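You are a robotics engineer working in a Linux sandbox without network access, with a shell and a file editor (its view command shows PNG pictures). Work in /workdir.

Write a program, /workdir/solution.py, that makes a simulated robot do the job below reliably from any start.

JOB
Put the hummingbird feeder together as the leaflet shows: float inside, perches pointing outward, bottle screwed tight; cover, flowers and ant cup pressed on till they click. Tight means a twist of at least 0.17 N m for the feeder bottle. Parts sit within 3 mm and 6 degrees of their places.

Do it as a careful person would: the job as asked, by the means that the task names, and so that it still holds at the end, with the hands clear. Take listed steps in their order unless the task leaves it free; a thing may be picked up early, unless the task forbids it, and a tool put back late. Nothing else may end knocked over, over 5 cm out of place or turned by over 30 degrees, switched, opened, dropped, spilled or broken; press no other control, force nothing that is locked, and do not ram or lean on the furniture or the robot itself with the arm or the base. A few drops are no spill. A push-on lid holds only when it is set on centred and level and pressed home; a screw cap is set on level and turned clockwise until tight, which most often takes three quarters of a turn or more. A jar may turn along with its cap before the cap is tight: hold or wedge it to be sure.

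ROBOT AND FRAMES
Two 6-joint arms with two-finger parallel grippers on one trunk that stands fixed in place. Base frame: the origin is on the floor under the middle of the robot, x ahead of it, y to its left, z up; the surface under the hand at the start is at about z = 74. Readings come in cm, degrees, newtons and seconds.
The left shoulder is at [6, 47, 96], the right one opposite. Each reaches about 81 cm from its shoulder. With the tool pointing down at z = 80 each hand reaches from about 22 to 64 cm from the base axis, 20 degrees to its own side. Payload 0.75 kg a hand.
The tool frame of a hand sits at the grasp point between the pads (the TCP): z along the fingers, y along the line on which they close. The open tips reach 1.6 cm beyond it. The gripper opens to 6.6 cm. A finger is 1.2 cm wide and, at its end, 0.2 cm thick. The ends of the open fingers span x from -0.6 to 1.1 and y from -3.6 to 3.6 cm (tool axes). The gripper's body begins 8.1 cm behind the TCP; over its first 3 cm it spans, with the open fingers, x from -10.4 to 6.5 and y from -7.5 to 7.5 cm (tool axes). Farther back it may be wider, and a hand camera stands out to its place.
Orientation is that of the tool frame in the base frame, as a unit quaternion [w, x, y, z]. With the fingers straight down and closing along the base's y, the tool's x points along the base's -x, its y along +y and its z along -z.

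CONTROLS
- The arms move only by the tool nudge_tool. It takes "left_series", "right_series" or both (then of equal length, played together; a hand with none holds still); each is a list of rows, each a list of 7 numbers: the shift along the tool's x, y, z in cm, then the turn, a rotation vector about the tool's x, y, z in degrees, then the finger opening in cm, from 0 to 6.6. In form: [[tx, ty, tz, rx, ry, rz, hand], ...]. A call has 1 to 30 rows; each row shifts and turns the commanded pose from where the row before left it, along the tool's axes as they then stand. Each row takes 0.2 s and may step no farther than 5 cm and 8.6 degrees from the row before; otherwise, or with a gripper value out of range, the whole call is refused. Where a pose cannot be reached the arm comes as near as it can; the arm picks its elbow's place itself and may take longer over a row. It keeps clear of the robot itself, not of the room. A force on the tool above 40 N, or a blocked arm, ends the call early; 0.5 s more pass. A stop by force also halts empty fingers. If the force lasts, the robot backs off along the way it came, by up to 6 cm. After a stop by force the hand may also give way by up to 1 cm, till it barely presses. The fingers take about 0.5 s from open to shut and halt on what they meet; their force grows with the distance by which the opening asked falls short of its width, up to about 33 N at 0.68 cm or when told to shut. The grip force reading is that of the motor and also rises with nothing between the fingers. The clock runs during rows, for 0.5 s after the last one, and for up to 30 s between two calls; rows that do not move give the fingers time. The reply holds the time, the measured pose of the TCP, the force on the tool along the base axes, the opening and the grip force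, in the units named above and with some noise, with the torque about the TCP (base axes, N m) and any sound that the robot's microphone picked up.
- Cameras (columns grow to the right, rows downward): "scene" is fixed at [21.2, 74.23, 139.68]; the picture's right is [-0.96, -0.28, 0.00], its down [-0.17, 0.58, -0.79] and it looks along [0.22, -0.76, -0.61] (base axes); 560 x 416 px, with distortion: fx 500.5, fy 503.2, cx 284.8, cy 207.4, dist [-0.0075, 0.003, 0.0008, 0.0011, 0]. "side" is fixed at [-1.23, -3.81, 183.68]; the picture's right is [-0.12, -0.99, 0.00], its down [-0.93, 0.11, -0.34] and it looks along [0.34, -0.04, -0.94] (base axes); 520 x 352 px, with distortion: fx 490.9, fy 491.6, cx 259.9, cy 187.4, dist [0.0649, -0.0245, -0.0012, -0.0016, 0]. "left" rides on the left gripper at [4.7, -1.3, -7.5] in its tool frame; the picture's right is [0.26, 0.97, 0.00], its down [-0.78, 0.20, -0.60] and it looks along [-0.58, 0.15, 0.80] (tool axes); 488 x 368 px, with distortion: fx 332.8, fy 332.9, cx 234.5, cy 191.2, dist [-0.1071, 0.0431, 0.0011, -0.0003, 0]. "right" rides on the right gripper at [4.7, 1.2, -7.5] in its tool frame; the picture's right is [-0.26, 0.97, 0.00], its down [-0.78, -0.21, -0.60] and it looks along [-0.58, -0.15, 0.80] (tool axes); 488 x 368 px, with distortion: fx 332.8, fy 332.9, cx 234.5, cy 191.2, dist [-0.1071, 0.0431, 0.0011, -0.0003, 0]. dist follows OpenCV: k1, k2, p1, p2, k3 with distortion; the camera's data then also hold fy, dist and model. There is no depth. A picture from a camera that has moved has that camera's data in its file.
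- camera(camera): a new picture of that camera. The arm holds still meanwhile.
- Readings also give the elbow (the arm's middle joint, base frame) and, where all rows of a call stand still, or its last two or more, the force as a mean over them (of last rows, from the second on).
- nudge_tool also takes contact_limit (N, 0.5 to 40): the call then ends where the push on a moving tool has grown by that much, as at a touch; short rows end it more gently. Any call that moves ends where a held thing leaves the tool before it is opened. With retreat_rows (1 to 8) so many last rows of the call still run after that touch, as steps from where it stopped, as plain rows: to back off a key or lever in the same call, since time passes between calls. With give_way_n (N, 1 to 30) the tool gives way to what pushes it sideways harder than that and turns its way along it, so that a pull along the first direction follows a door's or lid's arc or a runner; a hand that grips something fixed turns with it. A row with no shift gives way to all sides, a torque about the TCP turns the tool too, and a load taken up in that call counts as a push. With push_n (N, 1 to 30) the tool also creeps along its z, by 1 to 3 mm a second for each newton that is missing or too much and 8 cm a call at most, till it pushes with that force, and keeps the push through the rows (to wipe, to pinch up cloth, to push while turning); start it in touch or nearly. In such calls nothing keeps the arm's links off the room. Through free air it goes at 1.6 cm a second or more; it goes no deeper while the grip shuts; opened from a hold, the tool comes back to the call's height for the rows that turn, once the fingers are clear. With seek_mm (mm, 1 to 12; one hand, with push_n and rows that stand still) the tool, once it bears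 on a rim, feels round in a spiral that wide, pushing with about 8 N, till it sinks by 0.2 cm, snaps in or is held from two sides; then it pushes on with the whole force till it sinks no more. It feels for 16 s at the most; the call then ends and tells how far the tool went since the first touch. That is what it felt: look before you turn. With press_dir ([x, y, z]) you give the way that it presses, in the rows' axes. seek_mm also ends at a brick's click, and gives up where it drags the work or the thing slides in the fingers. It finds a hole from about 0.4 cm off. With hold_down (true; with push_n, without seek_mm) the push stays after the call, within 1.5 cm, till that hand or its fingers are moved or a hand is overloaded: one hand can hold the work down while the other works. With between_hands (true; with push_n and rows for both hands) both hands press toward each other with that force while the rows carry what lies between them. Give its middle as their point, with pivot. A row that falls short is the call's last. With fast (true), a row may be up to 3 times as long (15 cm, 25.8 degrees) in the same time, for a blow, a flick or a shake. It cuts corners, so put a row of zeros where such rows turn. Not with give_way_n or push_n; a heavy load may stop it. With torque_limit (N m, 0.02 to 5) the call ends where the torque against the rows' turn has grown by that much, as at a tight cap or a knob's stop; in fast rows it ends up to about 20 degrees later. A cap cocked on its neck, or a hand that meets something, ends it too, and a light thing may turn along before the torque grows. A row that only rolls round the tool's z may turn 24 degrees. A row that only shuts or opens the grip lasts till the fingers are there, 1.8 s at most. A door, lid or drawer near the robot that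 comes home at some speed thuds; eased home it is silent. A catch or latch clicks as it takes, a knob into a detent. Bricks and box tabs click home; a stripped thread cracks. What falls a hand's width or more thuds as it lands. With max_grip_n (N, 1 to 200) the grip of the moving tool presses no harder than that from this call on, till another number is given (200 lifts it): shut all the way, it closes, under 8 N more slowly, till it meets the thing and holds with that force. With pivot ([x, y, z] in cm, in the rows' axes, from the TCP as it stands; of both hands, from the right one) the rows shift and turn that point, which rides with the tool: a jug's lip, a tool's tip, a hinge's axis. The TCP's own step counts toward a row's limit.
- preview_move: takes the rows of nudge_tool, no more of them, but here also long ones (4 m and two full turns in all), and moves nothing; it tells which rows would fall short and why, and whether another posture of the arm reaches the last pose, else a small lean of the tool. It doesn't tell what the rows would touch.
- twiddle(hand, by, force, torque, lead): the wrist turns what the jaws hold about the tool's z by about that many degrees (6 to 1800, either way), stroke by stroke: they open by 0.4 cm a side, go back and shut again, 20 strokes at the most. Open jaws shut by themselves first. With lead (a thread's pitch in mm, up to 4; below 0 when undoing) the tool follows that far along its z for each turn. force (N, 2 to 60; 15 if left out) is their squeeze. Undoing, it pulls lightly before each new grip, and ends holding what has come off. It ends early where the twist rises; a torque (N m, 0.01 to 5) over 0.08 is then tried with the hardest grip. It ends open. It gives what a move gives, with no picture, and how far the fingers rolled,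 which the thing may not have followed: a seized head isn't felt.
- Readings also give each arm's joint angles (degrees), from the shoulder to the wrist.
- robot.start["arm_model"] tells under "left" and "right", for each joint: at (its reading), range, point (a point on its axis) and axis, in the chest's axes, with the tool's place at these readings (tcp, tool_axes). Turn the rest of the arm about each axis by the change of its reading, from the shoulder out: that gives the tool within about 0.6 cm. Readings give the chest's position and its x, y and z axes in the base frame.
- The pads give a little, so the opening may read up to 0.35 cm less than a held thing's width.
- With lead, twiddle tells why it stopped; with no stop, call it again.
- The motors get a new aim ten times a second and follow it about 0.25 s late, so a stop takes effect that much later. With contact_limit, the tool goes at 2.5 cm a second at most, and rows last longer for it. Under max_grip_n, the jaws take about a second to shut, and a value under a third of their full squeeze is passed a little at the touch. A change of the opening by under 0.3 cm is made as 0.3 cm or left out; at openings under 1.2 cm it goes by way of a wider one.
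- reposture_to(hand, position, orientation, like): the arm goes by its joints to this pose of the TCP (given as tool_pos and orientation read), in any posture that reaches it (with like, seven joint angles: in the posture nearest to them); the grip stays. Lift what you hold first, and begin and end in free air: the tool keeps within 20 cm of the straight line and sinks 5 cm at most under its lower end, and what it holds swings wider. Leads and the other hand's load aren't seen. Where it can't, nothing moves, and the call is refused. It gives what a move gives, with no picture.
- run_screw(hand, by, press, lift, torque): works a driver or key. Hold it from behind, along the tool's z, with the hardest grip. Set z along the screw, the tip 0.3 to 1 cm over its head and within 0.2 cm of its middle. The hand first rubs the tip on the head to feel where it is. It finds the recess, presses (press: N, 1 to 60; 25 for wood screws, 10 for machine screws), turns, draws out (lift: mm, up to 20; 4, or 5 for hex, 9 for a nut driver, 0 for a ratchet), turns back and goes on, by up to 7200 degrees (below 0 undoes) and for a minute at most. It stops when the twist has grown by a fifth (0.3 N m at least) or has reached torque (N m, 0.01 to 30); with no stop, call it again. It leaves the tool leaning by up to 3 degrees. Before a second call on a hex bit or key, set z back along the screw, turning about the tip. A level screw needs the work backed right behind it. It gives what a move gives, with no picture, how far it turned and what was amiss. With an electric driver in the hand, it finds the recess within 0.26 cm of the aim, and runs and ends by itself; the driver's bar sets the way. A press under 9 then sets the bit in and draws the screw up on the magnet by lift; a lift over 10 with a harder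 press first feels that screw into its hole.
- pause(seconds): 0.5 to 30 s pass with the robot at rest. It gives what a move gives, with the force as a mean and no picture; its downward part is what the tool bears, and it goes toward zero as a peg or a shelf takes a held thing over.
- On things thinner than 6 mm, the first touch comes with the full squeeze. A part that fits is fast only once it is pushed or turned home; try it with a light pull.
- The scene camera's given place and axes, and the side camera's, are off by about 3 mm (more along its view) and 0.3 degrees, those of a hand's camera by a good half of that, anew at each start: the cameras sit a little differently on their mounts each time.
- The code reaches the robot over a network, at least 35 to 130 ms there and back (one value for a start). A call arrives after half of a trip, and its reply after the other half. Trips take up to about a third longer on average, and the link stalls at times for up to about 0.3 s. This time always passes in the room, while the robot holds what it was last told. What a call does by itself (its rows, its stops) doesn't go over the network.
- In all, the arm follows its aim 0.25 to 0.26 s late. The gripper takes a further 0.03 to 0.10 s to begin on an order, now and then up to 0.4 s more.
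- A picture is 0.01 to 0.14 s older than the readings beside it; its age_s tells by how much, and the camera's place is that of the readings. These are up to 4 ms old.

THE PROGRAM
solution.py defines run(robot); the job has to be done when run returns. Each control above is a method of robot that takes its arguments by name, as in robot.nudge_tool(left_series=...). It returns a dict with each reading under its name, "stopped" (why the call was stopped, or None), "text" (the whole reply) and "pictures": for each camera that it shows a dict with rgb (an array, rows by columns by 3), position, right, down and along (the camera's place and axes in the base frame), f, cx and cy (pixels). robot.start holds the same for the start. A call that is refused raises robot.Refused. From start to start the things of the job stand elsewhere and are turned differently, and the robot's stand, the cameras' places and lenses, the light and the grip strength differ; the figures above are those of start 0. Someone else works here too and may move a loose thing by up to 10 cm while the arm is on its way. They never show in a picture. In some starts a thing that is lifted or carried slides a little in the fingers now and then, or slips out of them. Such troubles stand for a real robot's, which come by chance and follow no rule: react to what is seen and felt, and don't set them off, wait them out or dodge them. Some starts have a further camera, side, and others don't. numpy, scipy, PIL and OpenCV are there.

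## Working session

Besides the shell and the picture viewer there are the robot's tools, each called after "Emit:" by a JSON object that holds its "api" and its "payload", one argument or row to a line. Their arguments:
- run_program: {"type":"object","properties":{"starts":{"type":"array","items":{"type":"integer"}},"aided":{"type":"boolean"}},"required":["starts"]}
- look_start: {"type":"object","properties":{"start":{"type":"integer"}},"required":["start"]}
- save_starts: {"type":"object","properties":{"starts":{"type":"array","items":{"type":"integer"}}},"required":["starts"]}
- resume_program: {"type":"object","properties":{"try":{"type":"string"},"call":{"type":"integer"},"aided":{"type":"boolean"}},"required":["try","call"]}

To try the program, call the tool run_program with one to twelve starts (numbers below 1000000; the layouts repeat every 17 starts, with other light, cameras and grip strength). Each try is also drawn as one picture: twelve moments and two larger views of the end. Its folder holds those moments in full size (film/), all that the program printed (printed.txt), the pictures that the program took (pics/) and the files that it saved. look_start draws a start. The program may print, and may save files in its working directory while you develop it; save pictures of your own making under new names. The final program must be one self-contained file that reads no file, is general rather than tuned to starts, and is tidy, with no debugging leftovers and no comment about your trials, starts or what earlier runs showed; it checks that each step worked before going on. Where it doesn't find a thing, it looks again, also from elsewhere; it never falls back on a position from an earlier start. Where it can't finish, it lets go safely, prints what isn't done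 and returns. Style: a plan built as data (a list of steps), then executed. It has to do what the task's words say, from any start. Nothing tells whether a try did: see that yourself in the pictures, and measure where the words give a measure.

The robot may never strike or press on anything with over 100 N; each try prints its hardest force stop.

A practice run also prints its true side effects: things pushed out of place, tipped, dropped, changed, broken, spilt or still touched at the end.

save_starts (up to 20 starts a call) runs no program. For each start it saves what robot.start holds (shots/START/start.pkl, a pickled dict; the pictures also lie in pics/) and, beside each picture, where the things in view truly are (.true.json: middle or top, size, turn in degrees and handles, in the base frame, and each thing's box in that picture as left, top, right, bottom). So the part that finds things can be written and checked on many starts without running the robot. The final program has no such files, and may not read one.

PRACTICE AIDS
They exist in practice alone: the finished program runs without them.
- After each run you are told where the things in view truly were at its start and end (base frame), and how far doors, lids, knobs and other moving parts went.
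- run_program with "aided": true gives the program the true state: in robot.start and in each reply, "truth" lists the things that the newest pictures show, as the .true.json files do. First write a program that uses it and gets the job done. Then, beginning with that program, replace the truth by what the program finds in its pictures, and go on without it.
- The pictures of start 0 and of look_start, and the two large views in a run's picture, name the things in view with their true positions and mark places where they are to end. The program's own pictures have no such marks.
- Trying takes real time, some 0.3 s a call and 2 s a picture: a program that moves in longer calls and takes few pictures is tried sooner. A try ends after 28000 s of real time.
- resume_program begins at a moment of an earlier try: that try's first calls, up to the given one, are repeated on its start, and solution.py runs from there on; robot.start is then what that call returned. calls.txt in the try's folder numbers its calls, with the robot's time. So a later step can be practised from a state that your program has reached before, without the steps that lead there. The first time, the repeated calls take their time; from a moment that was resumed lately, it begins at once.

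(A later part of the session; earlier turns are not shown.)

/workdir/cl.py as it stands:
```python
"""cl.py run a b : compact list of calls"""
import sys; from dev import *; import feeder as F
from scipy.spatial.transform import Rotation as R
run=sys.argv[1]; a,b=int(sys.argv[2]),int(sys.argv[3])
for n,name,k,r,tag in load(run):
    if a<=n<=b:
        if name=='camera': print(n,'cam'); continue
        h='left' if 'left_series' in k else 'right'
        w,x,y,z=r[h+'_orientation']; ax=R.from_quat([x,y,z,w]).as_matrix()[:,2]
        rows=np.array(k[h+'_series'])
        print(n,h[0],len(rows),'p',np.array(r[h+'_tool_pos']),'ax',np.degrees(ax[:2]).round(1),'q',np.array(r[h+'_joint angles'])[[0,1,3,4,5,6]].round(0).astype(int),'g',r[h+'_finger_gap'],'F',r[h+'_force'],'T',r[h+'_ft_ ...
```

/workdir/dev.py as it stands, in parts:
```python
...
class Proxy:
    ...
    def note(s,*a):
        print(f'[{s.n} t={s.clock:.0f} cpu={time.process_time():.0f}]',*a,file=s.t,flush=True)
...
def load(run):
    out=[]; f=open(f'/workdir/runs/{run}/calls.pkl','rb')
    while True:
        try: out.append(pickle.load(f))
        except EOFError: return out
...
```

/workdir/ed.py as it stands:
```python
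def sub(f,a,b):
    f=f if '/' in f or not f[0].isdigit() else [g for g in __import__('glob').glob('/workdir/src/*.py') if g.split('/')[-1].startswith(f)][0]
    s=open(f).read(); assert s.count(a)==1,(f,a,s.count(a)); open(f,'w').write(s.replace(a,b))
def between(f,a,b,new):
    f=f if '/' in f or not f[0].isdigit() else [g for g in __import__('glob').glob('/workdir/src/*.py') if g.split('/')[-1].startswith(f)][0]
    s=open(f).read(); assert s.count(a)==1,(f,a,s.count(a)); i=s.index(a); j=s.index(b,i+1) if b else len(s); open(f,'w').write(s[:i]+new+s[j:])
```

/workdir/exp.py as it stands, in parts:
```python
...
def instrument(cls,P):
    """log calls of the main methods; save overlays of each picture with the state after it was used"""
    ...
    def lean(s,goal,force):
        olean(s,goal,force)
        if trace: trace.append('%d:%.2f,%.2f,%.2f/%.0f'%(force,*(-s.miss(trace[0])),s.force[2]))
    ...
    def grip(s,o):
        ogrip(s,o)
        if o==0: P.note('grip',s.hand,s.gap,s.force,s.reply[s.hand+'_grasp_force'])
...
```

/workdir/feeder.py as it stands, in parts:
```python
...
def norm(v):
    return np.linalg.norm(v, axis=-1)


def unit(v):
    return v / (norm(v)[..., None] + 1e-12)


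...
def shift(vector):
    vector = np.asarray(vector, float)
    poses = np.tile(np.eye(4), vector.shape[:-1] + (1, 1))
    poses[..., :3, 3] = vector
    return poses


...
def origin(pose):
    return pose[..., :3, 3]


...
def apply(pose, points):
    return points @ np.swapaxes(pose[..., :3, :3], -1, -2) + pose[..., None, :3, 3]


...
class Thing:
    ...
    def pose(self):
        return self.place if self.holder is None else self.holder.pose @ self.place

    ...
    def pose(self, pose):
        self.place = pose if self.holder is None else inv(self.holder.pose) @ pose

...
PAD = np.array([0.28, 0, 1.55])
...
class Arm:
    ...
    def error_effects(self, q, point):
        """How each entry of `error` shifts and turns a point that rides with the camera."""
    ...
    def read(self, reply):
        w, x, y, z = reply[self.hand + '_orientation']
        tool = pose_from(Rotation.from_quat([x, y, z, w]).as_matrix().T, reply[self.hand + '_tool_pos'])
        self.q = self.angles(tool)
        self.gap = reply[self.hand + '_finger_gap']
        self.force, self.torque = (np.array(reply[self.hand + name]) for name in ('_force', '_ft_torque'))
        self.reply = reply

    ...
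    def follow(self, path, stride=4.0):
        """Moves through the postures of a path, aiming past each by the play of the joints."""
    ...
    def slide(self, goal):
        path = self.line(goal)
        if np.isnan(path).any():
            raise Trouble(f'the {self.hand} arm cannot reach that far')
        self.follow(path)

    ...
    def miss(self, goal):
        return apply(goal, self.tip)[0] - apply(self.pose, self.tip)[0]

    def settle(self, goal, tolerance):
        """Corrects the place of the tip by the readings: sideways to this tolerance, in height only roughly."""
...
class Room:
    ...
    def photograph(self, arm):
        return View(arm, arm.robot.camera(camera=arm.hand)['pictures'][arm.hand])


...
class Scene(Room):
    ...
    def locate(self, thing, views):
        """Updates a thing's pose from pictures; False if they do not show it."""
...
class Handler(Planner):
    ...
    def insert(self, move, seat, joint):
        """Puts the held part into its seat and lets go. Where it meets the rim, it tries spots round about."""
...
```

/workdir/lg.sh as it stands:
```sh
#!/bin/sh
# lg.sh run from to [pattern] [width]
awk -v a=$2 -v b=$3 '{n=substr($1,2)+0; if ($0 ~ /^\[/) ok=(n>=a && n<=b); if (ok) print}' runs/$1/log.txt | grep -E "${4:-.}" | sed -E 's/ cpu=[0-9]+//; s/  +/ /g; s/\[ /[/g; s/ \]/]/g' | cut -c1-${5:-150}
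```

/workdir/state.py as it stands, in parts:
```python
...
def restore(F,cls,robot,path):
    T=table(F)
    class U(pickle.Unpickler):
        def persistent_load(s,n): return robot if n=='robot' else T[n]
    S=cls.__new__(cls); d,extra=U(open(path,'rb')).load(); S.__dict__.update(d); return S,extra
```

```bash
cd /workdir && for d in 019_start0 019_start12 019_start2 020_start10 020_start11 020_start14 020_start15 020_start16 020_start4 020_start5 021_start30; do n=$(grep -n "STEP 15" runs/$d/log.txt | head -1 | cut -d: -f1); k=$(tail -n +$n runs/$d/log.txt | grep -E "SINK.*snapped 1" | cut -c2-5 | tr -d ' t'); echo $d; python cl.py $d $((k-3)) $((k-1)) | cut -c1-150; done; ./lg.sh 020_start7 315 330 . 200
```

```text
019_start0
858 r 2 p [44.85 -7.74 91.38] ax [-3.  2.] q [  44   45   48    4   88 -116] g 4.38 F [0.9, 0.4, 17.4] T [-0.16, 0.04, -0.01]  
859 r 2 p [44.84 -7.75 91.38] ax [-3.1  1.9] q [  44   45   48    4   88 -116] g 4.38 F [-2.5, -2.9, 15.3] T [-0.04, -0.06, 0.01]  
860 r 2 p [44.8  -7.8  91.28] ax [-3.1  1.9] q [  44   45   48    4   88 -116] g 4.38 F [0.7, 1.0, 19.2] T [-0.3, -0.01, -0.01] snap 
019_start12
1309 r 2 p [ 35.53 -52.97  91.12] ax [1.8 0.3] q [-12  -4 125   1  58  65] g 4.46 F [-1.9, 1.0, 11.9] T [0.01, 0.18, -0.01]  
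1310 r 2 p [ 35.52 -52.96  91.1 ] ax [1.4 0.3] q [-12  -4 125   1  58  65] g 4.46 F [-2.1, 1.3, 13.1] T [0.0, -0.05, -0.01]  
1311 r 2 p [ 35.51 -52.93  91.  ] ax [1.7 0.4] q [-12  -4 125   1  58  65] g 4.46 F [-4.0, 2.3, 19.0] T [0.02, 0.28, -0.02] snap 
019_start2
1088 r 2 p [30.5  -1.22 91.2 ] ax [-1.8 -2.9] q [ 62  39  60   0  85 -46] g 4.46 F [-1.4, -0.4, 12.3] T [-0.12, 0.11, 0.01]  
1089 r 2 p [30.52 -1.21 91.18] ax [-1.9 -3. ] q [ 62  39  59   0  85 -46] g 4.46 F [-2.6, -3.4, 15.8] T [0.04, -0.01, 0.0]  
1090 r 2 p [30.49 -1.25 91.12] ax [-2.1 -3.3] q [ 62  39  59   0  86 -46] g 4.46 F [-2.3, -4.8, 16.9] T [-0.01, 0.06, -0.01] snap 
020_start10
638 r 2 p [40.75 -7.33 90.75] ax [ 1.7 27.8] q [ 41  25  89  28  48 117] g 4.44 F [-3.0, -2.9, 13.5] T [0.09, -0.06, -0.03]  
639 r 2 p [40.75 -7.34 90.74] ax [ 1.5 27.8] q [ 41  25  89  28  48 116] g 4.44 F [-4.3, -3.4, 15.8] T [0.17, -0.05, -0.03]  
640 r 2 p [40.75 -7.32 90.62] ax [ 1.4 27.6] q [ 41  25  89  28  48 116] g 4.44 F [-5.2, -5.6, 19.4] T [0.05, 0.07, 0.12] snap 
020_start11
685 r 2 p [34.25 -0.56 91.28] ax [ 4.5 -0.7] q [ 60  40  57  -4  81 -20] g 4.37 F [-0.9, -1.7, 11.6] T [0.04, 0.07, -0.03]  
686 r 2 p [34.26 -0.52 91.26] ax [ 4.6 -0.6] q [ 60  40  57  -4  81 -21] g 4.37 F [0.0, -0.6, 17.9] T [-0.07, 0.14, -0.03]  
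687 r 2 p [34.26 -0.56 91.18] ax [ 4.6 -0.6] q [ 60  40  57  -4  81 -21] g 4.37 F [-2.3, -5.6, 20.2] T [0.01, 0.31, 0.05] snap 
020_start14
559 r 2 p [33.39  1.69 91.36] ax [-1.9  2.4] q [ 60  45  48   3  86 -18] g 4.37 F [-2.8, -4.6, 15.2] T [-0.02, 0.02, 0.02]  
560 r 2 p [33.4   1.7  91.35] ax [-1.9  2.6] q [ 60  45  48   3  86 -18] g 4.37 F [-0.4, -1.8, 18.3] T [-0.21, 0.1, 0.0]  
561 r 2 p [33.38  1.66 91.24] ax [-1.9  2.4] q [ 60  45  48   3  86 -18] g 4.37 F [-1.5, -4.1, 25.1] T [-0.18, 0.21, 0.03] snap 
020_start15
870 r 2 p [36.32  1.99 91.  ] ax [-3.3  7.2] q [ 56  48  44   7  84 123] g 4.36 F [1.7, 2.0, 13.4] T [-0.08, -0.03, 0.03]  
871 r 2 p [36.32  2.03 90.96] ax [-3.5  7. ] q [ 56  48  44   7  84 123] g 4.36 F [0.0, 1.7, 16.5] T [0.05, 0.07, -0.02]  
872 r 2 p [36.38  2.03 90.94] ax [-3.4  7.1] q [ 56  48  44   7  84 123] g 4.36 F [-4.6, -7.6, 20.9] T [0.02, -0.4, -0.02] snap 
020_start16
566 r 2 p [ 48.37 -37.36  91.13] ax [-2.5 -1.8] q [13 21 90 -1 72 92] g 4.48 F [-2.1, -0.4, 16.6] T [0.02, 0.09, 0.01]  
567 r 2 p [ 48.37 -37.36  91.13] ax [-2.5 -1.8] q [13 21 90 -1 72 92] g 4.48 F [-4.3, 0.3, 17.5] T [0.02, 0.0, 0.0]  
568 r 2 p [ 48.34 -37.36  91.06] ax [-2.9 -1.9] q [13 21 90 -1 72 92] g 4.48 F [-2.6, -1.0, 19.1] T [0.05, -0.08, -0.03] snap 
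020_start4
560 r 2 p [36.   -1.47 91.57] ax [0.5 1.3] q [ 56  41  55   0  83 -22] g 4.34 F [-2.9, -4.8, 12.9] T [-0.08, -0.02, -0.01]  
561 r 2 p [36.   -1.48 91.54] ax [0.4 1.1] q [ 56  41  55   0  83 -22] g 4.34 F [-2.3, -4.6, 15.2] T [-0.05, 0.02, 0.03]  
562 r 2 p [36.   -1.5  91.48] ax [0.5 0.8] q [ 57  41  55   0  83 -21] g 4.34 F [-2.9, -5.5, 17.0] T [-0.18, -0.47, -0.02] snap 
020_start5
1158 r 2 p [ 40.63 -47.56  90.96] ax [0.  1.2] q [ -2   5 114   1  61 -84] g 4.46 F [-1.3, -0.5, 15.2] T [-0.06, 0.06, 0.01]  
1159 r 2 p [ 40.63 -47.56  90.95] ax [-0.2  1.2] q [ -2   5 114   1  61 -84] g 4.46 F [-2.8, 0.0, 17.7] T [0.02, 0.06, 0.0]  
1160 r 2 p [ 40.61 -47.57  90.84] ax [-0.4  1.3] q [ -2   5 114   1  61 -84] g 4.46 F [-3.6, -0.7, 19.3] T [0.07, -0.32, 0.0] snap 
021_start30
630 r 2 p [29.96  1.92 90.94] ax [3.6 7.6] q [ 64  36  67   0  70 -22] g 4.37 F [-3.2, -4.5, 15.4] T [-0.02, 0.04, 0.01]  
631 r 2 p [29.96  1.93 90.94] ax [3.6 7.6] q [ 64  36  66   0  70 -22] g 4.37 F [-2.5, -4.2, 17.6] T [-0.08, 0.01, -0.01]  
632 r 2 p [29.97  1.93 90.84] ax [3.4 7.4] q [ 64  36  66   0  70 -22] g 4.37 F [-4.7, -7.3, 20.2] T [-0.05, -0.27, -0.11] snap 
[321 t=425] grip right 3.9 [-0.8 -1.9 7.8] 33.2
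[323 t=426] measure_held feeder 0.39/147 [0.11 0.19 0.09 1.24 -0.61 -0.54] ERR [-0.4 -0.1 0.1] tilt 1/1
[325 t=433] measure_held feeder 0.50/198 [-0.09 0.09 -0.09 0.76 0.27 0.68] ERR [-0.3 0. 0.3] tilt 1/1
[327 t=435] send right 1 {} gap 5.0 F [3.0, -0.7, 8.2] T [0.04, -0.08, -0.02] {'heard': 'pop'}
[330 t=439] locate feeder True [-0.15 0.36 0.27 -0.06 -0.02 1.45] score 0.93 share 0.91 pts 325 ERR [-0.2 0.1 0.3] tilt 0/0
[330 t=439] STEP 9 set perch 1 in, pointing outward
[330 t=439] MOVE next_move 2.0 perch right w 1.3 tilts 28 10 from [40.68 -34.55 74.56] up [-0.61 -0. 0.79] to [52.14 -36.84 76.83] 
```

```bash
cd /workdir && cat rp.py state.py dev.py scratch/dev_solution.py; ls runs/021_start24/*.pkl
```

```text
"""replay commanded pose"""
import sys; from dev import *; import feeder as F; from feeder import *
import pickle
run=sys.argv[1]; a,b=int(sys.argv[2]),int(sys.argv[3]); hand=sys.argv[4]
class Rb: start=pickle.load(open('shots/%d/start.pkl'%(int(run.split('start')[1])%17),'rb'))
arm=Arm(Rb,hand); cmd=arm.chain(arm.q-np.mean(arm.play(arm.q),0))[-1]
for n,name,k,r,tag in load(run):
    if hand+'_series' not in k: continue
    rows=np.array(k[hand+'_series'])
    for row in rows: cmd=cmd@shift(row[:3])@rot(row[3:6])
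    arm.read(r)
    if r['stopped']: cmd=arm.chain(arm.q)[-1]
    if a<=n<=b: print(n,len(rows),'q-cmd',arm.q-arm.angles(cmd),'play2',np.array(arm.play(arm.q))[:,1],'dz %.2f'%(arm.pose[2,3]-cmd[2,3]),'F',arm.force)
"""pickling the workshop for resume"""
import pickle, numpy as np
def table(F): return {('k',i):k for i,k in enumerate(F.PARTS+F.BLOCKS)}
def save(F,S,path,extra=None):
    T={id(k):n for n,k in table(F).items()}; rb=S.arms[0].robot
    class P(pickle.Pickler):
        def persistent_id(s,o): return 'robot' if o is rb else T.get(id(o))
    P(open(path,'wb')).dump((S.__dict__,extra))
def restore(F,cls,robot,path):
    T=table(F)
    class U(pickle.Unpickler):
        def persistent_load(s,n): return robot if n=='robot' else T[n]
    S=cls.__new__(cls); d,extra=U(open(path,'rb')).load(); S.__dict__.update(d); return S,extra
"""development helpers: logging proxy, truth"""
import pickle, time, sys, os, json, numpy as np
import cv2; cv2.setNumThreads(1)
np.set_printoptions(precision=2,suppress=True,linewidth=200)
class Proxy:
    def __init__(s,robot):
        s.robot=robot; s.start=robot.start; s.Refused=robot.Refused; s.n=0; s.log=[]; s.truth=robot.start.get('truth'); s.clock=robot.start.get('clock',0); s.tag=''
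        s.f=open('calls.pkl','wb'); s.t=open('log.txt','w'); s.last=robot.start
    def note(s,*a):
        print(f'[{s.n} t={s.clock:.0f} cpu={time.process_time():.0f}]',*a,file=s.t,flush=True)
    def __getattr__(s,name):
        f=getattr(s.robot,name)
        def call(**k):
            r=f(**k); s.n+=1; s.clock=r.get('clock',s.clock)
            if 'truth' in r and r['truth'] and name=='camera': s.truth=r['truth']
            if 'left_tool_pos' in r: s.last=r
            q={a:b for a,b in r.items() if a!='pictures'}
            q['pictures']={c:{a:b for a,b in p.items() if a!='rgb'} for c,p in r.get('pictures',{}).items()}
            pickle.dump((s.n,name,k,q,s.tag),s.f); s.f.flush(); return r
        return call
def load(run):
    out=[]; f=open(f'/workdir/runs/{run}/calls.pkl','rb')
    while True:
        try: out.append(pickle.load(f))
        except EOFError: return out
NAMES={'feeder base':'base','feeder float':'float','feeder cover':'cover','feeder flower':'flower','feeder perch':'perch','feeder bottle':'bottle','ant cup':'ant cup'}
def truth_pose(F,t):
    kind={k.name:k for k in F.PARTS}[NAMES[t['name']]]
    R=F.turn(F.Z,t['yaw'])@F.turn(F.Y,t['tilt']); c={'perch':[1.4,0,-.85],'bottle':[0,0,6.35],'ant cup':[0,0,1.9]}.get(kind.name,kind.looks.centre)
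    return kind,F.shift(t['centre'])@R@F.shift(-np.array(c,float))
import sys; sys.path.insert(0,'/workdir')
from exp import *
def run(robot): full(robot)
runs/021_start24/calls.pkl
runs/021_start24/state_0.pkl
runs/021_start24/state_101.pkl
runs/021_start24/state_137.pkl
runs/021_start24/state_157.pkl
runs/021_start24/state_191.pkl
runs/021_start24/state_223.pkl
runs/021_start24/state_256.pkl
runs/021_start24/state_288.pkl
runs/021_start24/state_307.pkl
runs/021_start24/state_337.pkl
runs/021_start24/state_397.pkl
runs/021_start24/state_449.pkl
runs/021_start24/state_501.pkl
runs/021_start24/state_537.pkl
runs/021_start24/state_600.pkl
runs/021_start24/state_71.pkl
runs/021_start24/trouble_617.pkl
runs/021_start24/trouble_636.pkl
runs/021_start24/trouble_727.pkl
runs/021_start24/trouble_746.pkl
```

```bash
cd /workdir && python rp.py 021_start24 690 701 right; cat > e3.py <<'E'
from exp import *
def setup(robot,run,pk,n,hand,dq):
    P=Proxy(robot); instrument(Assembler,P); F.print=lambda *a:P.note('PRINT',*a)
    S,_=state.restore(F,Assembler,P,f'/workdir/runs/{run}/{pk}.pkl'); P.n=n
    arm=next(a for a in S.arms if a.hand==hand); arm.read(robot.start); arm.aim=arm.q-np.array(dq); arm.opening=0
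    return P,S,arm
def go(robot):
    P,S,arm=setup(robot,'021_start24','trouble_727',700,'right',DQ)
    feeder=S.feeder; arm.tip=PAD
    def say(*a): P.note('EXP',*a,'F',arm.force,'T',arm.torque,'p',origin(arm.pose)-origin(feeder.pose),'gap',arm.gap,arm.reply.get('heard') or '',(arm.reply['stopped'] or '')[:20])
    def ramp(top=32):
        arm.snaps=0
        for f in range(4,top+1,4):
            arm.lean(arm.pose,f)
            if arm.snaps: say('ramp',f); break
        else: say('ramp end')
        n=arm.snaps; arm.lean(arm.pose,0); arm.snaps=0; return n
    try:
        say('start'); arm.lean(arm.pose,0); say('released')
        def again(): return ramp()
        def regrip(): arm.grip(5.6); arm.follow([arm.q]); arm.grip(0); say('regripped'); return ramp()
        def lifted():
            arm.slide(shift(.3*Z)@arm.pose); say('lifted')
            for _ in range(3): arm.lean(shift(-.15*Z)@arm.pose,0)
            say('down'); return ramp()
        def reseat():
            for f in (again,regrip,lifted,lifted):
                if f()>0: say('RESEATED by',f.__name__); return True
        if not reseat(): return
        out=unit((origin(arm.pose)-arm.shoulder)*[1,1,0]); side=np.cross(Z,out)
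        for name,d in (('out',out),('in',-out),('left',side),('right',-side))*2:
            arm.grip(5.6); g=shift((origin(feeder.pose)-apply(arm.pose,PAD)[0])*[1,1,0])@arm.pose; arm.settle(g,.06); arm.grip(0); g=arm.pose
            arm.snaps=0
            for f in (7,14,20): arm.lean(g,f)
            say('pressed',name)
            for k in range(1,9):
                if arm.snaps<0: break
                arm.lean(shift(.1*k*d)@g,20); say('  off',k)
            popped=arm.snaps<0; arm.lean(g,0); say('released')
            if popped and not reseat(): return
            arm.grip(5.6); S.locate(feeder,[S.photograph(arm)])
    except Exception: P.note(traceback.format_exc()); print('CRASH')
E
```

```text
690 1 q-cmd [ 0.22  0.08  0.14  0.17  0.26 -0.6 ] play2 [0.49 2.04] dz -0.15 F [ 2.7  1.1 -0.4]
691 1 q-cmd [ 0.02  0.1   0.14  0.16 -0.16 -0.6 ] play2 [0.49 2.04] dz -0.17 F [ 2.4  0.2 -0.3]
692 2 q-cmd [-0.   -0.66 -0.01  0.21  0.   -0.66] play2 [0.49 2.03] dz 0.58 F [-1.3 -0.6  1.5]
693 2 q-cmd [ 0.07 -0.89  0.04  0.2  -0.08 -0.54] play2 [0.49 2.03] dz 0.75 F [-0.8  1.   2.4]
694 2 q-cmd [ 0.32 -0.74  0.05  0.05 -0.1  -0.41] play2 [0.49 2.04] dz 0.62 F [-0.4  0.8  1.5]
695 2 q-cmd [ 0.27 -0.63 -0.27  0.03  0.36 -0.31] play2 [0.49 2.04] dz 0.69 F [-1.9  0.1  3.1]
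696 2 q-cmd [ 0.31 -0.81 -0.62 -0.1   0.49 -0.45] play2 [0.49 2.04] dz 1.02 F [-2.6  0.6 10.7]
697 2 q-cmd [ 0.38 -1.36 -0.41 -0.35  0.19 -0.47] play2 [0.49 2.03] dz 1.41 F [-2.   0.8 15.3]
698 2 q-cmd [ 0.28 -1.51 -0.64 -0.14  0.14 -0.41] play2 [0.49 2.04] dz 1.65 F [-4.   0.7 14.1]
699 2 q-cmd [ 0.27 -1.94 -0.89 -0.13  0.6  -0.46] play2 [0.49 2.04] dz 2.15 F [-5.6  0.8 17.8]
700 2 q-cmd [ 0.25 -2.15 -0.98 -0.14  0.53 -0.46] play2 [0.49 2.04] dz 2.38 F [-6.2  0.5 19. ]
701 2 q-cmd [ 0.27 -2.22 -1.05 -0.24  0.56 -0.32] play2 [0.49 2.04] dz 2.48 F [-6.8  1.  24.1]
```

```bash
cd /workdir && python - <<'E'
from ed import *
sub('/workdir/e3.py',"arm.opening=0\n","arm.opening=0\n    arm.strained=-15*arm.error_effects(arm.q,origin(arm.pose))[2,:6]*np.degrees(.01)/STIFFNESS\n")
sub('/workdir/e3.py',"DQ)","[.1,-1.1,-.6,-.2,.5,0])")
E
cat > solution.py <<'E'
import sys; sys.path.insert(0,'/workdir')
from e3 import go
def run(robot): go(robot)
E
```

```text
(no output)
```

Emit:
{"api": "resume_program", "payload": {
  "try": "021_start24",
  "call": 700,
  "aided": true
}}

```text
start 24: the program ran to its end; ended at 975 s after 48 calls; force stops 0; side effects: hum bottle is still touched; hum moat is still touched; picture: runs/022_start24/film.png
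truly, at the start (base frame, cm): feeder base middle [46.5, 9.0, 75.3], turned -90.0 degrees; feeder float middle [44.8, 22.1, 74.9], turned 121.0 degrees; feeder perch middle [58.8, 2.5, 74.5], turned 80.0 degrees; feeder perch middle [30.5, 7.1, 74.5], turned 154.0 degrees; feeder perch middle [40.9, -34.8, 74.5], turned 0.0 degrees; feeder perch middle [31.4, -10.5, 74.5], turned 81.0 degrees; feeder cover middle [38.6, 41.4, 75.5], turned -123.0 degrees; feeder flower middle [62.3, 41.3, 75.2], turned 26.0 degrees; feeder flower middle [31.6, 24.5, 75.2], turned -2.0 degrees; feeder flower middle [55.0, 22.3, 75.2], turned -41.0 degrees; feeder flower middle [58.8, 29.8, 75.2], turned -77.0 degrees; feeder bottle middle [70.4, -25.6, 76.6], turned -1.0 degrees; ant cup middle [50.5, -22.3, 75.9], turned 107.0 degrees; flower block middle [53.5, 34.0, 74.8], turned -90.0 degrees; perch block middle [38.5, -18.0, 74.9], turned -90.0 degrees; bottle block middle [52.5, -11.0, 74.9], turned -90.0 degrees
truly, at the end (base frame, cm): feeder base middle [56.9, -45.5, 75.3], turned -106.0 degrees; feeder float middle [56.9, -45.4, 75.3], turned -17.0 degrees; feeder perch middle [54.4, -54.0, 75.8], turned -107.0 degrees; feeder perch middle [48.4, -43.0, 75.8], turned 164.0 degrees; feeder perch middle [59.4, -36.9, 75.8], turned 75.0 degrees; feeder perch middle [65.5, -48.0, 75.8], turned -16.0 degrees; feeder cover middle [57.0, -45.5, 77.6], turned -104.0 degrees; feeder flower middle [56.0, -49.7, 77.6], turned -33.0 degrees; feeder flower middle [52.8, -44.4, 77.6], turned 147.0 degrees; feeder flower middle [58.1, -41.3, 77.6], turned -50.0 degrees; feeder flower middle [61.1, -46.6, 77.5], turned -122.0 degrees; feeder bottle middle [57.1, -45.5, 83.6],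 turned -115.0 degrees; ant cup middle [57.2, -45.5, 90.9], turned 94.0 degrees; perch block middle [38.5, -18.0, 74.9], turned -90.0 degrees; bottle block middle [52.5, -11.0, 74.9], turned -90.0 degrees; flower block middle [53.5, 34.0, 74.8], turned -90.0 degrees
```

```bash
cd /workdir; ./lg.sh 022_start24 0 2000 "EXP|Trace|Error" 170
```

```text
[700 t=930] EXP start F [-7.4 0. 19.4] T [0.09 -0.14 0.] p [0.16 -0.06 16.99] gap 4.48 snap, pop 
[701 t=930] EXP released F [-1.3 1. 11.2] T [-0.06 0.07 -0.02] p [0.13 -0.05 17.01] gap 4.48 
[709 t=938] EXP ramp end F [-9.3 -0.8 29.1] T [0.06 -0.29 0.04] p [0.21 -0.07 16.93] gap 4.48 
[713 t=942] EXP regripped F [0.5 -0.9 -0.5] T [-0.02 -0.11 0.03] p [0.24 -0.01 16.84] gap 4.51 
[721 t=950] EXP ramp end F [-5.9 0.6 26.6] T [-0.01 0.09 -0.04] p [0.38 -0.05 16.48] gap 4.51 
[723 t=951] EXP lifted F [-0.1 0.5 -2.3] T [-0.01 -0.09 0.03] p [0.11 -0.03 16.72] gap 4.51 
[726 t=954] EXP down F [-4.1 -0.3 3.4] T [-0.07 -0.05 0.04] p [0.33 -0.02 16.65] gap 4.51 
[734 t=962] EXP ramp end F [-9.2 -0.4 25.3] T [0.07 0.04 -0.03] p [0.55 -0.05 16.22] gap 4.51 
[736 t=964] EXP lifted F [0.3 0.6 -2.4] T [-0.04 -0.02 0.03] p [0.57 0. 16.62] gap 4.51 
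[739 t=967] EXP down F [-4.7 0.5 2.6] T [-0.06 0.04 0.01] p [0.85 0.02 16.4] gap 4.51 
[747 t=974] EXP ramp end F [-7.4 0.7 25.9] T [0.06 -0.35 0.06] p [1.16 0.07 16.25] gap 4.48 
```

```bash
cd /workdir && python - <<'E'
from ed import *
between('/workdir/e3.py',"    try:\n        say('start')",None,'''    def ramp(top=32):
        arm.snaps=0; g=arm.pose; tr=[]
        for f in range(4,top+1,4):
            arm.lean(g,f); m=-arm.miss(g); tr.append('%.2f,%.2f/%.0f,%.0f'%(m[0],m[2],arm.force[0],arm.force[2]))
            if arm.snaps: break
        P.note('EXP ramp',F.STIFFNESS,arm.snaps,' '.join(tr))
        n=arm.snaps; arm.lean(g,0); arm.snaps=0; return n
    def regrip(z):
        arm.grip(6.2); S.locate(feeder,[S.photograph(arm)])
        g=shift((origin(feeder.pose)-origin(arm.pose))*[1,1,0]+(feeder.pose[2,3]+z-arm.pose[2,3])*Z)@arm.pose; arm.tip=np.zeros(3); arm.slide(g); arm.settle(g,.08); arm.grip(0); say('regripped')
    try:
        say('start'); arm.lean(arm.pose,0); say('released')
        for k3,k5 in ((10,10),(7,10),(5,10),(7,4),(5,3)):
            F.STIFFNESS[2],F.STIFFNESS[4]=k3,k5
            regrip(16.9)
            if ramp()>0: say('RESEATED')
        F.STIFFNESS[2],F.STIFFNESS[4]=9,6
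        regrip(11.2)
        if ramp(36)>0: say('RESEATED low')
        else:
            g=arm.pose; arm.slide(shift(1.0*Z)@g); say('lifted')
            for z in (.7,.4,.2,0,-.1): arm.lean(shift(z*Z)@g,0); say('down')
            if ramp(36)>0: say('RESEATED lifted')
        arm.grip(OPEN); S.locate(feeder,[S.photograph(arm)])
    except Exception: P.note(traceback.format_exc()); print('CRASH')
''')
E
```

```text
(no output)
```

Emit:
{"api": "resume_program", "payload": {
  "try": "021_start24",
  "call": 700,
  "aided": true
}}

```text
start 24: the program ran to its end; ended at 1032 s after 113 calls; force stops 0; side effects: hum moat is still touched; picture: runs/023_start24/film.png
truly, at the start (base frame, cm): feeder base middle [46.5, 9.0, 75.3], turned -90.0 degrees; feeder float middle [44.8, 22.1, 74.9], turned 121.0 degrees; feeder perch middle [58.8, 2.5, 74.5], turned 80.0 degrees; feeder perch middle [30.5, 7.1, 74.5], turned 154.0 degrees; feeder perch middle [40.9, -34.8, 74.5], turned 0.0 degrees; feeder perch middle [31.4, -10.5, 74.5], turned 81.0 degrees; feeder cover middle [38.6, 41.4, 75.5], turned -123.0 degrees; feeder flower middle [62.3, 41.3, 75.2], turned 26.0 degrees; feeder flower middle [31.6, 24.5, 75.2], turned -2.0 degrees; feeder flower middle [55.0, 22.3, 75.2], turned -41.0 degrees; feeder flower middle [58.8, 29.8, 75.2], turned -77.0 degrees; feeder bottle middle [70.4, -25.6, 76.6], turned -1.0 degrees; ant cup middle [50.5, -22.3, 75.9], turned 107.0 degrees; flower block middle [53.5, 34.0, 74.8], turned -90.0 degrees; perch block middle [38.5, -18.0, 74.9], turned -90.0 degrees; bottle block middle [52.5, -11.0, 74.9], turned -90.0 degrees
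truly, at the end (base frame, cm): feeder base middle [56.3, -45.7, 75.3], turned -106.0 degrees; feeder perch middle [53.9, -54.2, 75.8], turned -106.0 degrees; feeder perch middle [47.7, -43.3, 75.8], turned 164.0 degrees; feeder perch middle [58.6, -37.1, 75.8], turned 76.0 degrees; feeder perch middle [64.8, -48.0, 75.8], turned -16.0 degrees; feeder cover middle [56.2, -45.7, 77.5], turned -103.0 degrees; feeder flower middle [55.4, -49.9, 77.5], turned -32.0 degrees; feeder flower middle [52.0, -44.7, 77.5], turned 149.0 degrees; feeder flower middle [57.2, -41.5, 77.5], turned -48.0 degrees; feeder flower middle [60.4, -46.7, 77.5], turned -120.0 degrees; feeder bottle middle [56.2, -45.7, 83.5], turned -113.0 degrees; ant cup middle [56.2, -45.7, 90.8], turned 97.0 degrees; perch block middle [38.5, -18.0, 74.9], turned -90.0 degrees; bottle block middle [52.5, -11.0, 74.9], turned -90.0 degrees; flower block middle [53.5, 34.0, 74.8], turned -90.0 degrees
```

```bash
cd /workdir; ./lg.sh 023_start24 0 2000 "EXP|Trace|Error|locate|send" 230
```

```text
[700 t=930] EXP start F [-7.4 0. 19.4] T [0.09 -0.14 0.] p [0.16 -0.06 16.99] gap 4.48 snap, pop 
[701 t=930] EXP released F [-1.3 1. 11.2] T [-0.06 0.07 -0.02] p [0.13 -0.05 17.01] gap 4.48 
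[703 t=931] locate feeder False [0. 0. -0. 0. -0. 0.] score 0.88 share 0.90 pts 45 ERR [-0.4 0.1 0.] tilt 0/0
[709 t=937] EXP regripped F [-1.2 -0.2 -0.1] T [-0.01 -0.13 0.] p [-0.13 0.01 16.64] gap 4.51 
[717 t=944] EXP ramp [5. 4.9 10. 5. 10. 5.] 0 0.05,-0.06/-2,3 0.05,-0.09/-4,7 0.10,-0.11/-2,11 0.11,-0.15/-3,15 0.10,-0.17/0,19 0.13,-0.20/0,22 0.16,-0.27/-2,25 0.16,-0.29/-3,26
[720 t=946] locate feeder False [0. 0. 0. -0. 0. 0.] score 0.84 share 0.86 pts 44 ERR [-0.1 0.2 0.] tilt 0/0
[724 t=950] EXP regripped F [-0.4 0. 1.4] T [-0.09 -0.16 -0.01] p [-0.05 0.03 17.07] gap 4.51 
[732 t=958] EXP ramp [5. 4.9 7. 5. 10. 5.] 0 0.01,-0.01/-1,4 0.03,-0.05/-1,10 0.01,-0.11/-3,14 -0.03,-0.25/0,22 -0.04,-0.26/-0,24 -0.04,-0.27/1,27 -0.03,-0.33/-3,26 -0.05,-0.71/2,27
[735 t=960] locate feeder False [0. 0. -0. 0. -0. 0.] score 0.92 share 0.96 pts 45 ERR [-0.1 0.2 0.] tilt 0/0
[739 t=964] EXP regripped F [-0.2 0.5 0.6] T [-0.06 0. 0.01] p [0.07 0.02 16.88] gap 4.51 
[747 t=971] EXP ramp [5. 4.9 5. 5. 10. 5.] 0 0.00,-0.03/-0,4 -0.01,-0.07/0,9 0.02,-0.10/-2,13 0.01,-0.12/0,16 -0.00,-0.14/-0,20 -0.11,-0.27/-1,21 -0.09,-0.28/-1,26 -0.09,-0.65/-1,24
[750 t=973] locate feeder True [0.02 -0.14 0.13 -0. -0. -0.55] score 0.92 share 0.96 pts 51 ERR [-0.2 0. 0.1] tilt 0/0
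[757 t=979] EXP regripped F [0.5 -0.4 0.1] T [-0.1 -0.05 0.01] p [-0.01 0.03 16.96] gap 4.51 
[765 t=987] EXP ramp [5. 4.9 7. 5. 4. 5.] 0 0.02,-0.02/-0,2 0.03,-0.03/-2,7 0.05,-0.05/-3,12 0.08,-0.07/1,16 0.08,-0.07/-1,18 0.09,-0.08/1,22 0.10,-0.10/1,26 0.09,-0.11/-0,26
[768 t=989] locate feeder False [0. 0. -0.13 0. 0. 0.] score 0.93 share 0.96 pts 49 ERR [-0.2 0. 0.] tilt 0/0
[772 t=993] EXP regripped F [-0.8 -1. -0.2] T [0.01 -0.11 0.] p [-0.08 -0.01 16.93] gap 4.51 
[780 t=1001] EXP ramp [5. 4.9 5. 5. 3. 5.] 0 0.01,-0.04/-3,5 0.03,-0.05/-2,13 0.02,-0.07/3,17 0.02,-0.07/-0,18 0.04,-0.09/2,23 0.05,-0.09/1,24 0.05,-0.10/-1,26 0.03,-0.24/2,26
[783 t=1003] locate feeder False [0. 0. 0. -0. -0. 0.] score 0.92 share 0.98 pts 47 ERR [-0.2 0. 0.] tilt 0/0
[785 t=1006] EXP regripped F [3.4 1.7 8.1] T [0.16 0.46 -0.08] p [0.01 -0.02 11.26] gap 5.07 
[794 t=1015] EXP ramp [5. 4.9 9. 5. 6. 5.] 0 0.00,-0.00/3,10 0.01,-0.02/1,13 0.02,-0.01/1,16 0.02,-0.02/0,19 0.02,-0.03/2,21 0.03,-0.03/1,26 0.03,-0.05/0,30 0.04,-0.06/-1,32 0.08,-0.07/-2,35
[796 t=1017] EXP lifted F [2.4 0.7 -4.5] T [-0.01 -0.01 -0.01] p [-0.09 0.02 11.87] gap 5.04 
[797 t=1018] EXP down F [0.6 0.5 -0.8] T [0.01 0.05 0.02] p [0.2 -0.02 11.87] gap 5.04 
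[798 t=1019] EXP down F [-3. 0.2 -2.1] T [0.03 -0.06 -0.01] p [0.04 -0.08 11.7] gap 5.04 
[799 t=1020] EXP down F [-3.1 -0.5 0.7] T [0.02 -0.07 0.02] p [0.18 -0.1 11.63] gap 5.04 
[800 t=1020] EXP down F [2.6 0.9 10.2] T [-0.11 0.48 -0.03] p [0.15 -0.1 11.35] gap 5.04 
[801 t=1022] EXP down F [0.6 -0.6 6.2] T [0.03 -0.09 0.05] p [0.13 -0.09 11.37] gap 5.04 
[810 t=1030] EXP ramp [5. 4.9 9. 5. 6. 5.] 0 -0.01,-0.00/2,5 -0.00,-0.02/-1,10 0.01,-0.04/-0,13 0.02,-0.05/0,17 0.02,-0.10/1,22 0.02,-0.11/-1,21 0.04,-0.18/1,26 0.05,-0.19/3,29 0.05,-0.20/2,32
[813 t=1032] locate feeder False [0. 0. -0. 0. 0. 0.] score 0.89 share 0.83 pts 49 ERR [-0.5 0.1 0.] tilt 0/0
```

```bash
cd /workdir && python cl.py 023_start24 0 200 | grep -E "snap|pop|thud|click"; python - <<'E'
from dev import *
for n,name,k,r,tag in load('023_start24'):
    if name=='camera': print(n,[(t['name'][7:],np.round(t['centre'],2).tolist(),t['tilt']) for t in r['truth'] if t['name'] in('feeder cover','feeder base','feeder bottle')])
    elif r.get('heard'): print(n,r['heard'])
E
```

```text
703 [('base', [56.2, -45.5, 75.3], 0), ('cover', [56.2, -45.5, 77.6], 0), ('bottle', [56.2, -45.5, 83.6], 0)]
720 [('base', [55.9, -45.6, 75.3], 0), ('cover', [55.9, -45.6, 77.6], 0), ('bottle', [55.9, -45.6, 83.6], 0)]
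735 [('base', [55.9, -45.6, 75.3], 0), ('cover', [55.9, -45.6, 77.5], 0), ('bottle', [55.9, -45.6, 83.5], 0)]
750 [('base', [56.0, -45.6, 75.3], 0), ('cover', [56.0, -45.6, 77.5], 0), ('bottle', [56.0, -45.6, 83.5], 0)]
768 [('base', [56.0, -45.6, 75.3], 0), ('cover', [56.1, -45.6, 77.5], 0), ('bottle', [56.1, -45.6, 83.5], 0)]
783 [('base', [56.0, -45.6, 75.3], 0), ('cover', [56.0, -45.6, 77.5], 0), ('bottle', [56.0, -45.6, 83.5], 0)]
813 [('base', [56.3, -45.7, 75.3], 0), ('cover', [56.2, -45.7, 77.5], 0), ('bottle', [56.2, -45.7, 83.5], 0)]
```

```bash
cd /workdir && cat > k4.py <<'E'
from dev import *; import glob
rows=[]
for d in sorted(glob.glob('runs/02[01]_*')):
    L=[x for x in load(d[5:]) if x[1]=='nudge_tool']
    for i,(n,name,k,r,tag) in enumerate(L):
        if 'snap' in str(r.get('heard')):
            h='left' if 'left_series' in k else 'right'; p=np.array(r[h+'_tool_pos']); out=p-[6,47*(1 if h=='left' else -1),0]; out[2]=0; R=np.linalg.norm(out); out/=R
            j=i-1
            while L[j][3][h+'_force'][2]>6 and j>i-12: j-=1
            p0=np.array(L[j+1][3][h+'_tool_pos']); p1=np.array(L[i-1][3][h+'_tool_pos']); f=np.array(L[i-1][3][h+'_force'])
            rows.append((p[2],R,(p1-p0)@out,f@out,f[2]))
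rows=np.array(rows)
for name,sel in (('flower',rows[:,0]<79.0),('cover',(rows[:,0]>=79.0)&(rows[:,0]<82)),('cup',rows[:,0]>85)):
    for lo,hi in((0,45),(45,52),(52,58),(58,80)):
        s=rows[sel&(rows[:,1]>=lo)&(rows[:,1]<hi)]
        if len(s): print(name,lo,hi,len(s),'drift %.2f+-%.2f Fr %.1f+-%.1f Fz %.1f'%(s[:,2].mean(),s[:,2].std(),s[:,3].mean(),s[:,3].std(),s[:,4].mean()))
E
python k4.py; ./lg.sh 021_start25 0 2000 "SINK|PRINT|STEP [4-8]" 60 | sed -n 1,30p
```

```text
flower 0 45 3 drift 0.06+-0.04 Fr -4.7+-1.2 Fz 17.4
flower 45 52 3 drift 0.07+-0.05 Fr -3.1+-0.3 Fz 12.5
flower 52 58 2 drift 0.02+-0.02 Fr -3.4+-0.9 Fz 17.4
cover 0 45 11 drift 0.02+-0.03 Fr -3.4+-1.4 Fz 15.0
cover 45 52 27 drift 0.03+-0.03 Fr -3.1+-1.7 Fz 13.9
cover 52 58 31 drift 0.06+-0.07 Fr -3.8+-2.1 Fz 14.5
cover 58 80 13 drift 0.09+-0.08 Fr -3.9+-2.4 Fz 16.0
cup 0 45 2 drift -0.00+-0.02 Fr -3.5+-0.7 Fz 17.6
cup 45 52 1 drift 0.02+-0.00 Fr -5.6+-0.0 Fz 17.8
cup 52 58 6 drift 0.03+-0.06 Fr -2.7+-2.6 Fz 16.9
[104 t=170] SINK 0.09 snapped 0 0:0.10,-0.09,2.48/2 0:-0.02,
[133 t=202] SINK 0.04 snapped 1 0:0.04,-0.07,0.81/1 0:0.02,-
[159 t=237] STEP 4 press flower 1 on
[191 t=280] SINK -0.05 snapped 1 0:0.01,0.17,1.13/0 0:0.07,0
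[194 t=283] STEP 5 press flower 2 on
[222 t=314] SINK -0.14 snapped 1 0:-0.08,0.02,0.80/0 0:-0.04
[225 t=318] STEP 6 press flower 3 on
[250 t=349] SINK 0.90 snapped 0 0:0.07,-0.17,1.13/0 0:0.06,-
[266 t=364] SINK 0.00 snapped 1 0:-0.04,-0.05,1.33/1 0:0.00,
[269 t=367] STEP 7 press flower 4 on
[309 t=410] SINK 0.05 snapped 0 0:0.04,-0.17,1.43/-0 0:0.01,
[339 t=438] SINK 0.05 snapped 0 0:-0.10,0.10,1.22/0 1:-0.08,
[360 t=456] SINK 0.02 snapped 0 0:-0.03,0.08,0.79/1 0:0.07,-
[361 t=457] PRINT the flower does not go home
[397 t=498] SINK 0.86 snapped 0 0:0.12,-0.12,1.07/-0 0:0.03,
[416 t=517] SINK -0.03 snapped 1 0:0.15,-0.12,1.28/0 0:0.05,
[419 t=520] STEP 8 stand the feeder where the other parts re
[444 t=554] SINK 1.53 snapped 0 0:-0.02,0.37,1.64/1 0:0.01,0
[455 t=564] SINK 1.53 snapped 0 0:0.10,0.17,1.89/1 0:0.08,0.
[465 t=572] SINK 1.52 snapped 0 0:-0.14,-0.09,1.52/13 0:-0.1
[475 t=581] SINK 1.54 snapped 0 0:0.06,0.01,1.53/8 0:0.06,0.
[486 t=590] SINK 1.50 snapped 0 0:-0.02,0.00,1.81/-0 0:0.04,
[499 t=602] SINK 1.55 snapped 0 0:-0.05,0.08,1.99/0 0:-0.10,
[507 t=610] SINK 1.55 snapped 0 0:0.09,0.17,2.17/0 1:0.03,0.
[519 t=620] SINK 1.51 snapped 0 0:-0.00,0.12,1.59/-0 0:0.15,
[540 t=638] SINK 1.59 snapped 0 0:0.23,0.31,1.99/0 0:0.14,0.
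[549 t=646] SINK 1.50 snapped 0 0:-0.01,0.18,1.66/-0 0:0.06,
[568 t=664] SINK 0.03 snapped 0 0:0.07,0.10,1.79/1 0:0.06,0.
[598 t=697] SINK -0.13 snapped 0 0:0.05,0.12,1.87/1 1:-0.02,
[656 t=766] SINK -0.02 snapped 0 0:0.09,-0.16,1.89/-0 0:-0.0
```

```bash
cd /workdir && ./lg.sh 021_start25 269 420 "MOVE|SINK|measure|grip|send" 420 | cut -c1-400 | head -24; ./lg.sh 021_start25 419 570 "MOVE|measure|locate|grip|send" 150 | head -20
```

```text
[269 t=367] MOVE next_move 1.0 flower left w 2.48 tilts 8 7 from [63.47 44.48 75.23] up [0. -0. 1.] to [39.51 2.09 76.2] 
[281 t=382] grip left 2.15 [2.8 0.3 3.5] 32.9
[283 t=383] measure_held flower 0.82/66 [0.03 -0.02 0.12 -1.33 0.77 0.58] ERR [-0.5 0.3 -0.1] tilt 1/2
[285 t=388] measure_held flower 0.78/60 [0.01 -0.1 0. -0.13 -0.36 0.56] ERR [-0.5 0.1 -0.] tilt 2/1
[288 t=390] measure_held flower 0.58/46 [0.03 -0. 0.04 -0.48 -0.42 0.63] ERR [-0.5 0.1 0.1] tilt 1/1
[309 t=410] SINK 0.05 snapped 0 0:0.04,-0.17,1.43/-0 0:0.01,-0.15,1.16/1 0:0.02,-0.13,0.84/2 0:0.06,-0.02,0.44/1 0:0.13,-0.08,0.27/1 0:0.11,-0.05,0.10/1 0:0.19,-0.14,0.09/6 3:0.19,-0.15,0.09/10 7:0.20,-0.14,0.09/10 10:0.20,-0.16,0.07/15 14:0.21,-0.16,0.07/20 17:0.21,-0.17,0.06/22 21:0.22,-0.18,0.05/27 24:0.22,-0.18,0.05/26 28:0.22,-0.18,0.05/28 0:0.22,-0.16,0.09/10
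[312 t=412] measure_held flower 0.85/66 [-0.01 0.07 0.01 0.18 -0.03 -0.25] ERR [-0.5 0.1 0.] tilt 5/4
[315 t=415] measure_held flower 0.56/44 [-0. -0. -0.03 0.51 0.18 0.06] ERR [-0.5 0.1 -0.1] tilt 1/1
[339 t=438] SINK 0.05 snapped 0 0:-0.10,0.10,1.22/0 1:-0.08,0.06,1.18/1 3:-0.07,0.05,1.18/0 4:-0.01,-0.03,1.11/2 4:-0.02,-0.02,0.95/2 4:-0.02,0.12,0.72/3 4:-0.00,0.06,0.52/0 4:-0.08,0.11,0.31/2 4:-0.12,0.19,0.11/3 4:-0.11,0.18,0.09/6 8:-0.02,0.04,0.08/14 11:-0.02,0.04,0.08/11 15:-0.02,0.03,0.07/15 18:-0.02,0.02,0.07/20 22:-0.01,0.03,0.06/22 25:-0.02,0.03,0.06/24 29:-0.00,0.02,0.05/27 32:-0.02,0.02
[342 t=440] measure_held flower 0.78/60 [0.07 -0.02 0.04 -0.02 -0.09 0.41] ERR [-0.4 0.1 -0.1] tilt 0/1
[345 t=442] measure_held flower 0.68/53 [0. -0.03 -0.03 -0. 0.01 0.47] ERR [-0.5 0.1 -0.] tilt 1/1
[360 t=456] SINK 0.02 snapped 0 0:-0.03,0.08,0.79/1 0:0.07,-0.01,0.54/1 0:0.09,-0.11,0.23/1 0:0.06,-0.10,0.06/6 0:0.06,-0.10,0.05/8 3:0.07,-0.11,0.05/9 7:0.08,-0.12,0.04/14 10:0.08,-0.12,0.03/16 14:0.08,-0.13,0.01/22 17:0.07,-0.12,0.01/22 21:0.09,-0.14,0.02/31 0:0.08,-0.11,0.06/9
[362 t=458] grip left 2.15 [1.1 -2.7 -1.1] 32.8
[365 t=463] measure_held flower 0.87/66 [-0.01 0.12 -0.04 -0.18 0.04 -0.44] ERR [-0.3 0. -0.1] tilt 0/1
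[372 t=469] MOVE next_move 1.0 flower left w 2.48 tilts 7 7 from [42.42 14.39 75.12] up [-0.01 -0. 1.] to [39.26 2.12 76.26] 
[380 t=479] grip left 2.29 [1.2 -2. 0.8] 33.3
[382 t=481] measure_held flower 0.86/86 [-0.01 0.09 0.07 0.46 -0.72 0.05] ERR [-0.3 0.1 -0.1] tilt 2/1
[384 t=487] measure_held flower 0.78/66 [0.1 0.08 -0.03 -0.29 0.47 0.2] ERR [-0.5 -0.1 -0.1] tilt 1/3
[387 t=489] measure_held flower 0.84/86 [-0. 0.04 0.04 -0.05 -0.06 0.34] ERR [-0.5 -0.1 -0.] tilt 0/2
[397 t=498] SINK 0.86 snapped 0 0:0.12,-0.12,1.07/-0 0:0.03,-0.14,0.87/2 0:0.04,-0.15,0.87/5 1:0.03,-0.14,0.86/5 0:0.04,-0.15,0.87/5
[416 t=517] SINK -0.03 snapped 1 0:0.15,-0.12,1.28/0 0:0.05,0.02,1.23/0 1:0.05,0.02,1.22/1 3:0.11,-0.09,1.12/1 3:0.06,0.10,0.82/2 3:0.13,-0.11,0.76/2 3:0.13,-0.13,0.74/1 4:-0.11,0.15,0.32/1 4:-0.09,0.12,0.10/5 4:-0.06,0.10,0.09/6 8:0.06,-0.03,0.07/9 11:0.05,-0.05,-0.03/13 0:0.05,-0.05,-0.02/8
[419 t=520] MOVE better_site inf
[419 t=520] MOVE next_move 1.9 perch right w 1.3 tilts 23 15 from [55.67 -24.17 74.56] up [-0.61 0. 0.79] to [35.14 -5.5 76.57] 
[419 t=520] MOVE better_site inf
[419 t=520] MOVE next_move 1.9 perch right w 1.3 tilts 23 15 from [55.67 -24.17 74.56] up [-0.61 0. 0.79] to [35.14 -5.5 76.57] 
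[422 t=531] locate perch True [-0.27 -0.02 -0. -0.58 -0.65 0.09] score 0.91 share 0.90 pts 152 ERR [-0.3 0.1 0.1] tilt 39/38
[425 t=533] locate perch True [-0.01 -0.03 0.02 -3.16 0.47 -2.72] score 0.88 share 0.85 pts 280 ERR [-0.3 -0. 0.1] tilt 40/38
[427 t=536] grip right 1.29 [-2. -0.7 0.5] 32.6
[429 t=537] measure_held perch 0.90/149 [0.05 -0.08 0.06 -0.3 1.25 0.69] ERR [-0.2 0.1 0.] tilt 39/37
[431 t=542] measure_held perch 0.95/164 [0.02 -0.05 -0. -1.55 -0.51 -0.15] ERR [-0.3 -0.1 -0.] tilt 4/4
[431 t=542] locate feeder True [0.21 -0.1 0.03 -0.02 0.04 0.49] score 0.86 share 0.82 pts 162 ERR [-0.3 -0.1 0.] tilt 0/0
[434 t=544] measure_held perch 0.93/159 [0.03 -0.02 -0. -0.58 -0.31 -0.08] ERR [-0.2 -0.2 0.] tilt 1/1
[434 t=544] locate feeder False [0. 0. -0.03 -0.02 -0.01 -0.] score 0.86 share 0.77 pts 23 ERR [-0.3 -0.1 0.] tilt 0/0
[523 t=623] measure_held perch 1.00/169 [-0.01 -0.02 0.01 -0.37 -0.26 -0.62] ERR [-0.3 -0.1 0.] tilt 4/4
[523 t=623] locate feeder True [-0.02 -0.02 0.01 -0.02 0.01 0.25] score 0.84 share 0.77 pts 132 ERR [-0.4 -0.1 0.] tilt 0/0
[526 t=625] measure_held perch 0.93/160 [0.02 0.06 -0.02 -0.32 -0.07 -0.04] ERR [-0.3 -0.1 0.] tilt 0/1
[526 t=625] locate feeder False [0. 0. -0.01 0.02 -0.01 -0.] score 0.96 share 1.00 pts 35 ERR [-0.4 -0.1 0.] tilt 0/0
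```

```bash
cd /workdir && python - <<'E'
from ed import *
between('/workdir/e3.py',"    try:\n        say('start')",None,'''    def truth():
        S.photograph(arm); P.note('EXP truth',[(t['name'][7:],np.round(t['centre'],2).tolist(),t['tilt']) for t in P.truth if t['name'] in('feeder cover','feeder base')])
    def lift():
        g=arm.pose; arm.slide(shift(1.5*Z)@g); say('lifted'); truth()
        arm.slide(shift(.3*Z)@g)
        for z in (.1,-.1): arm.lean(shift(z*Z)@g,0)
        say('down'); truth()
    try:
        say('start'); arm.lean(arm.pose,0); say('released')
        F.STIFFNESS[2],F.STIFFNESS[4]=7,8
        ramp(28); truth()
        regrip(16.9); ramp(28); truth(); lift()
        out=unit((origin(arm.pose)-arm.shoulder)*[1,1,0]); side=np.cross(Z,out)
        for name,d in (('out',out),('in',-out),('left',side)):
            regrip(16.9); g=arm.pose; arm.snaps=0
            for f in (6,12,18): arm.lean(g,f)
            say('pressed',name)
            for k in range(1,9):
                if arm.snaps<0: break
                arm.lean(shift(.12*k*d)@g,18); say('  off',k)
            popped=arm.snaps<0; arm.lean(arm.pose,0); truth()
            if popped: regrip(16.9); ramp(28); truth()
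        regrip(16.9); lift()
        arm.grip(OPEN)
    except Exception: P.note(traceback.format_exc()); print('CRASH')
''')
E
```

```text
(no output)
```

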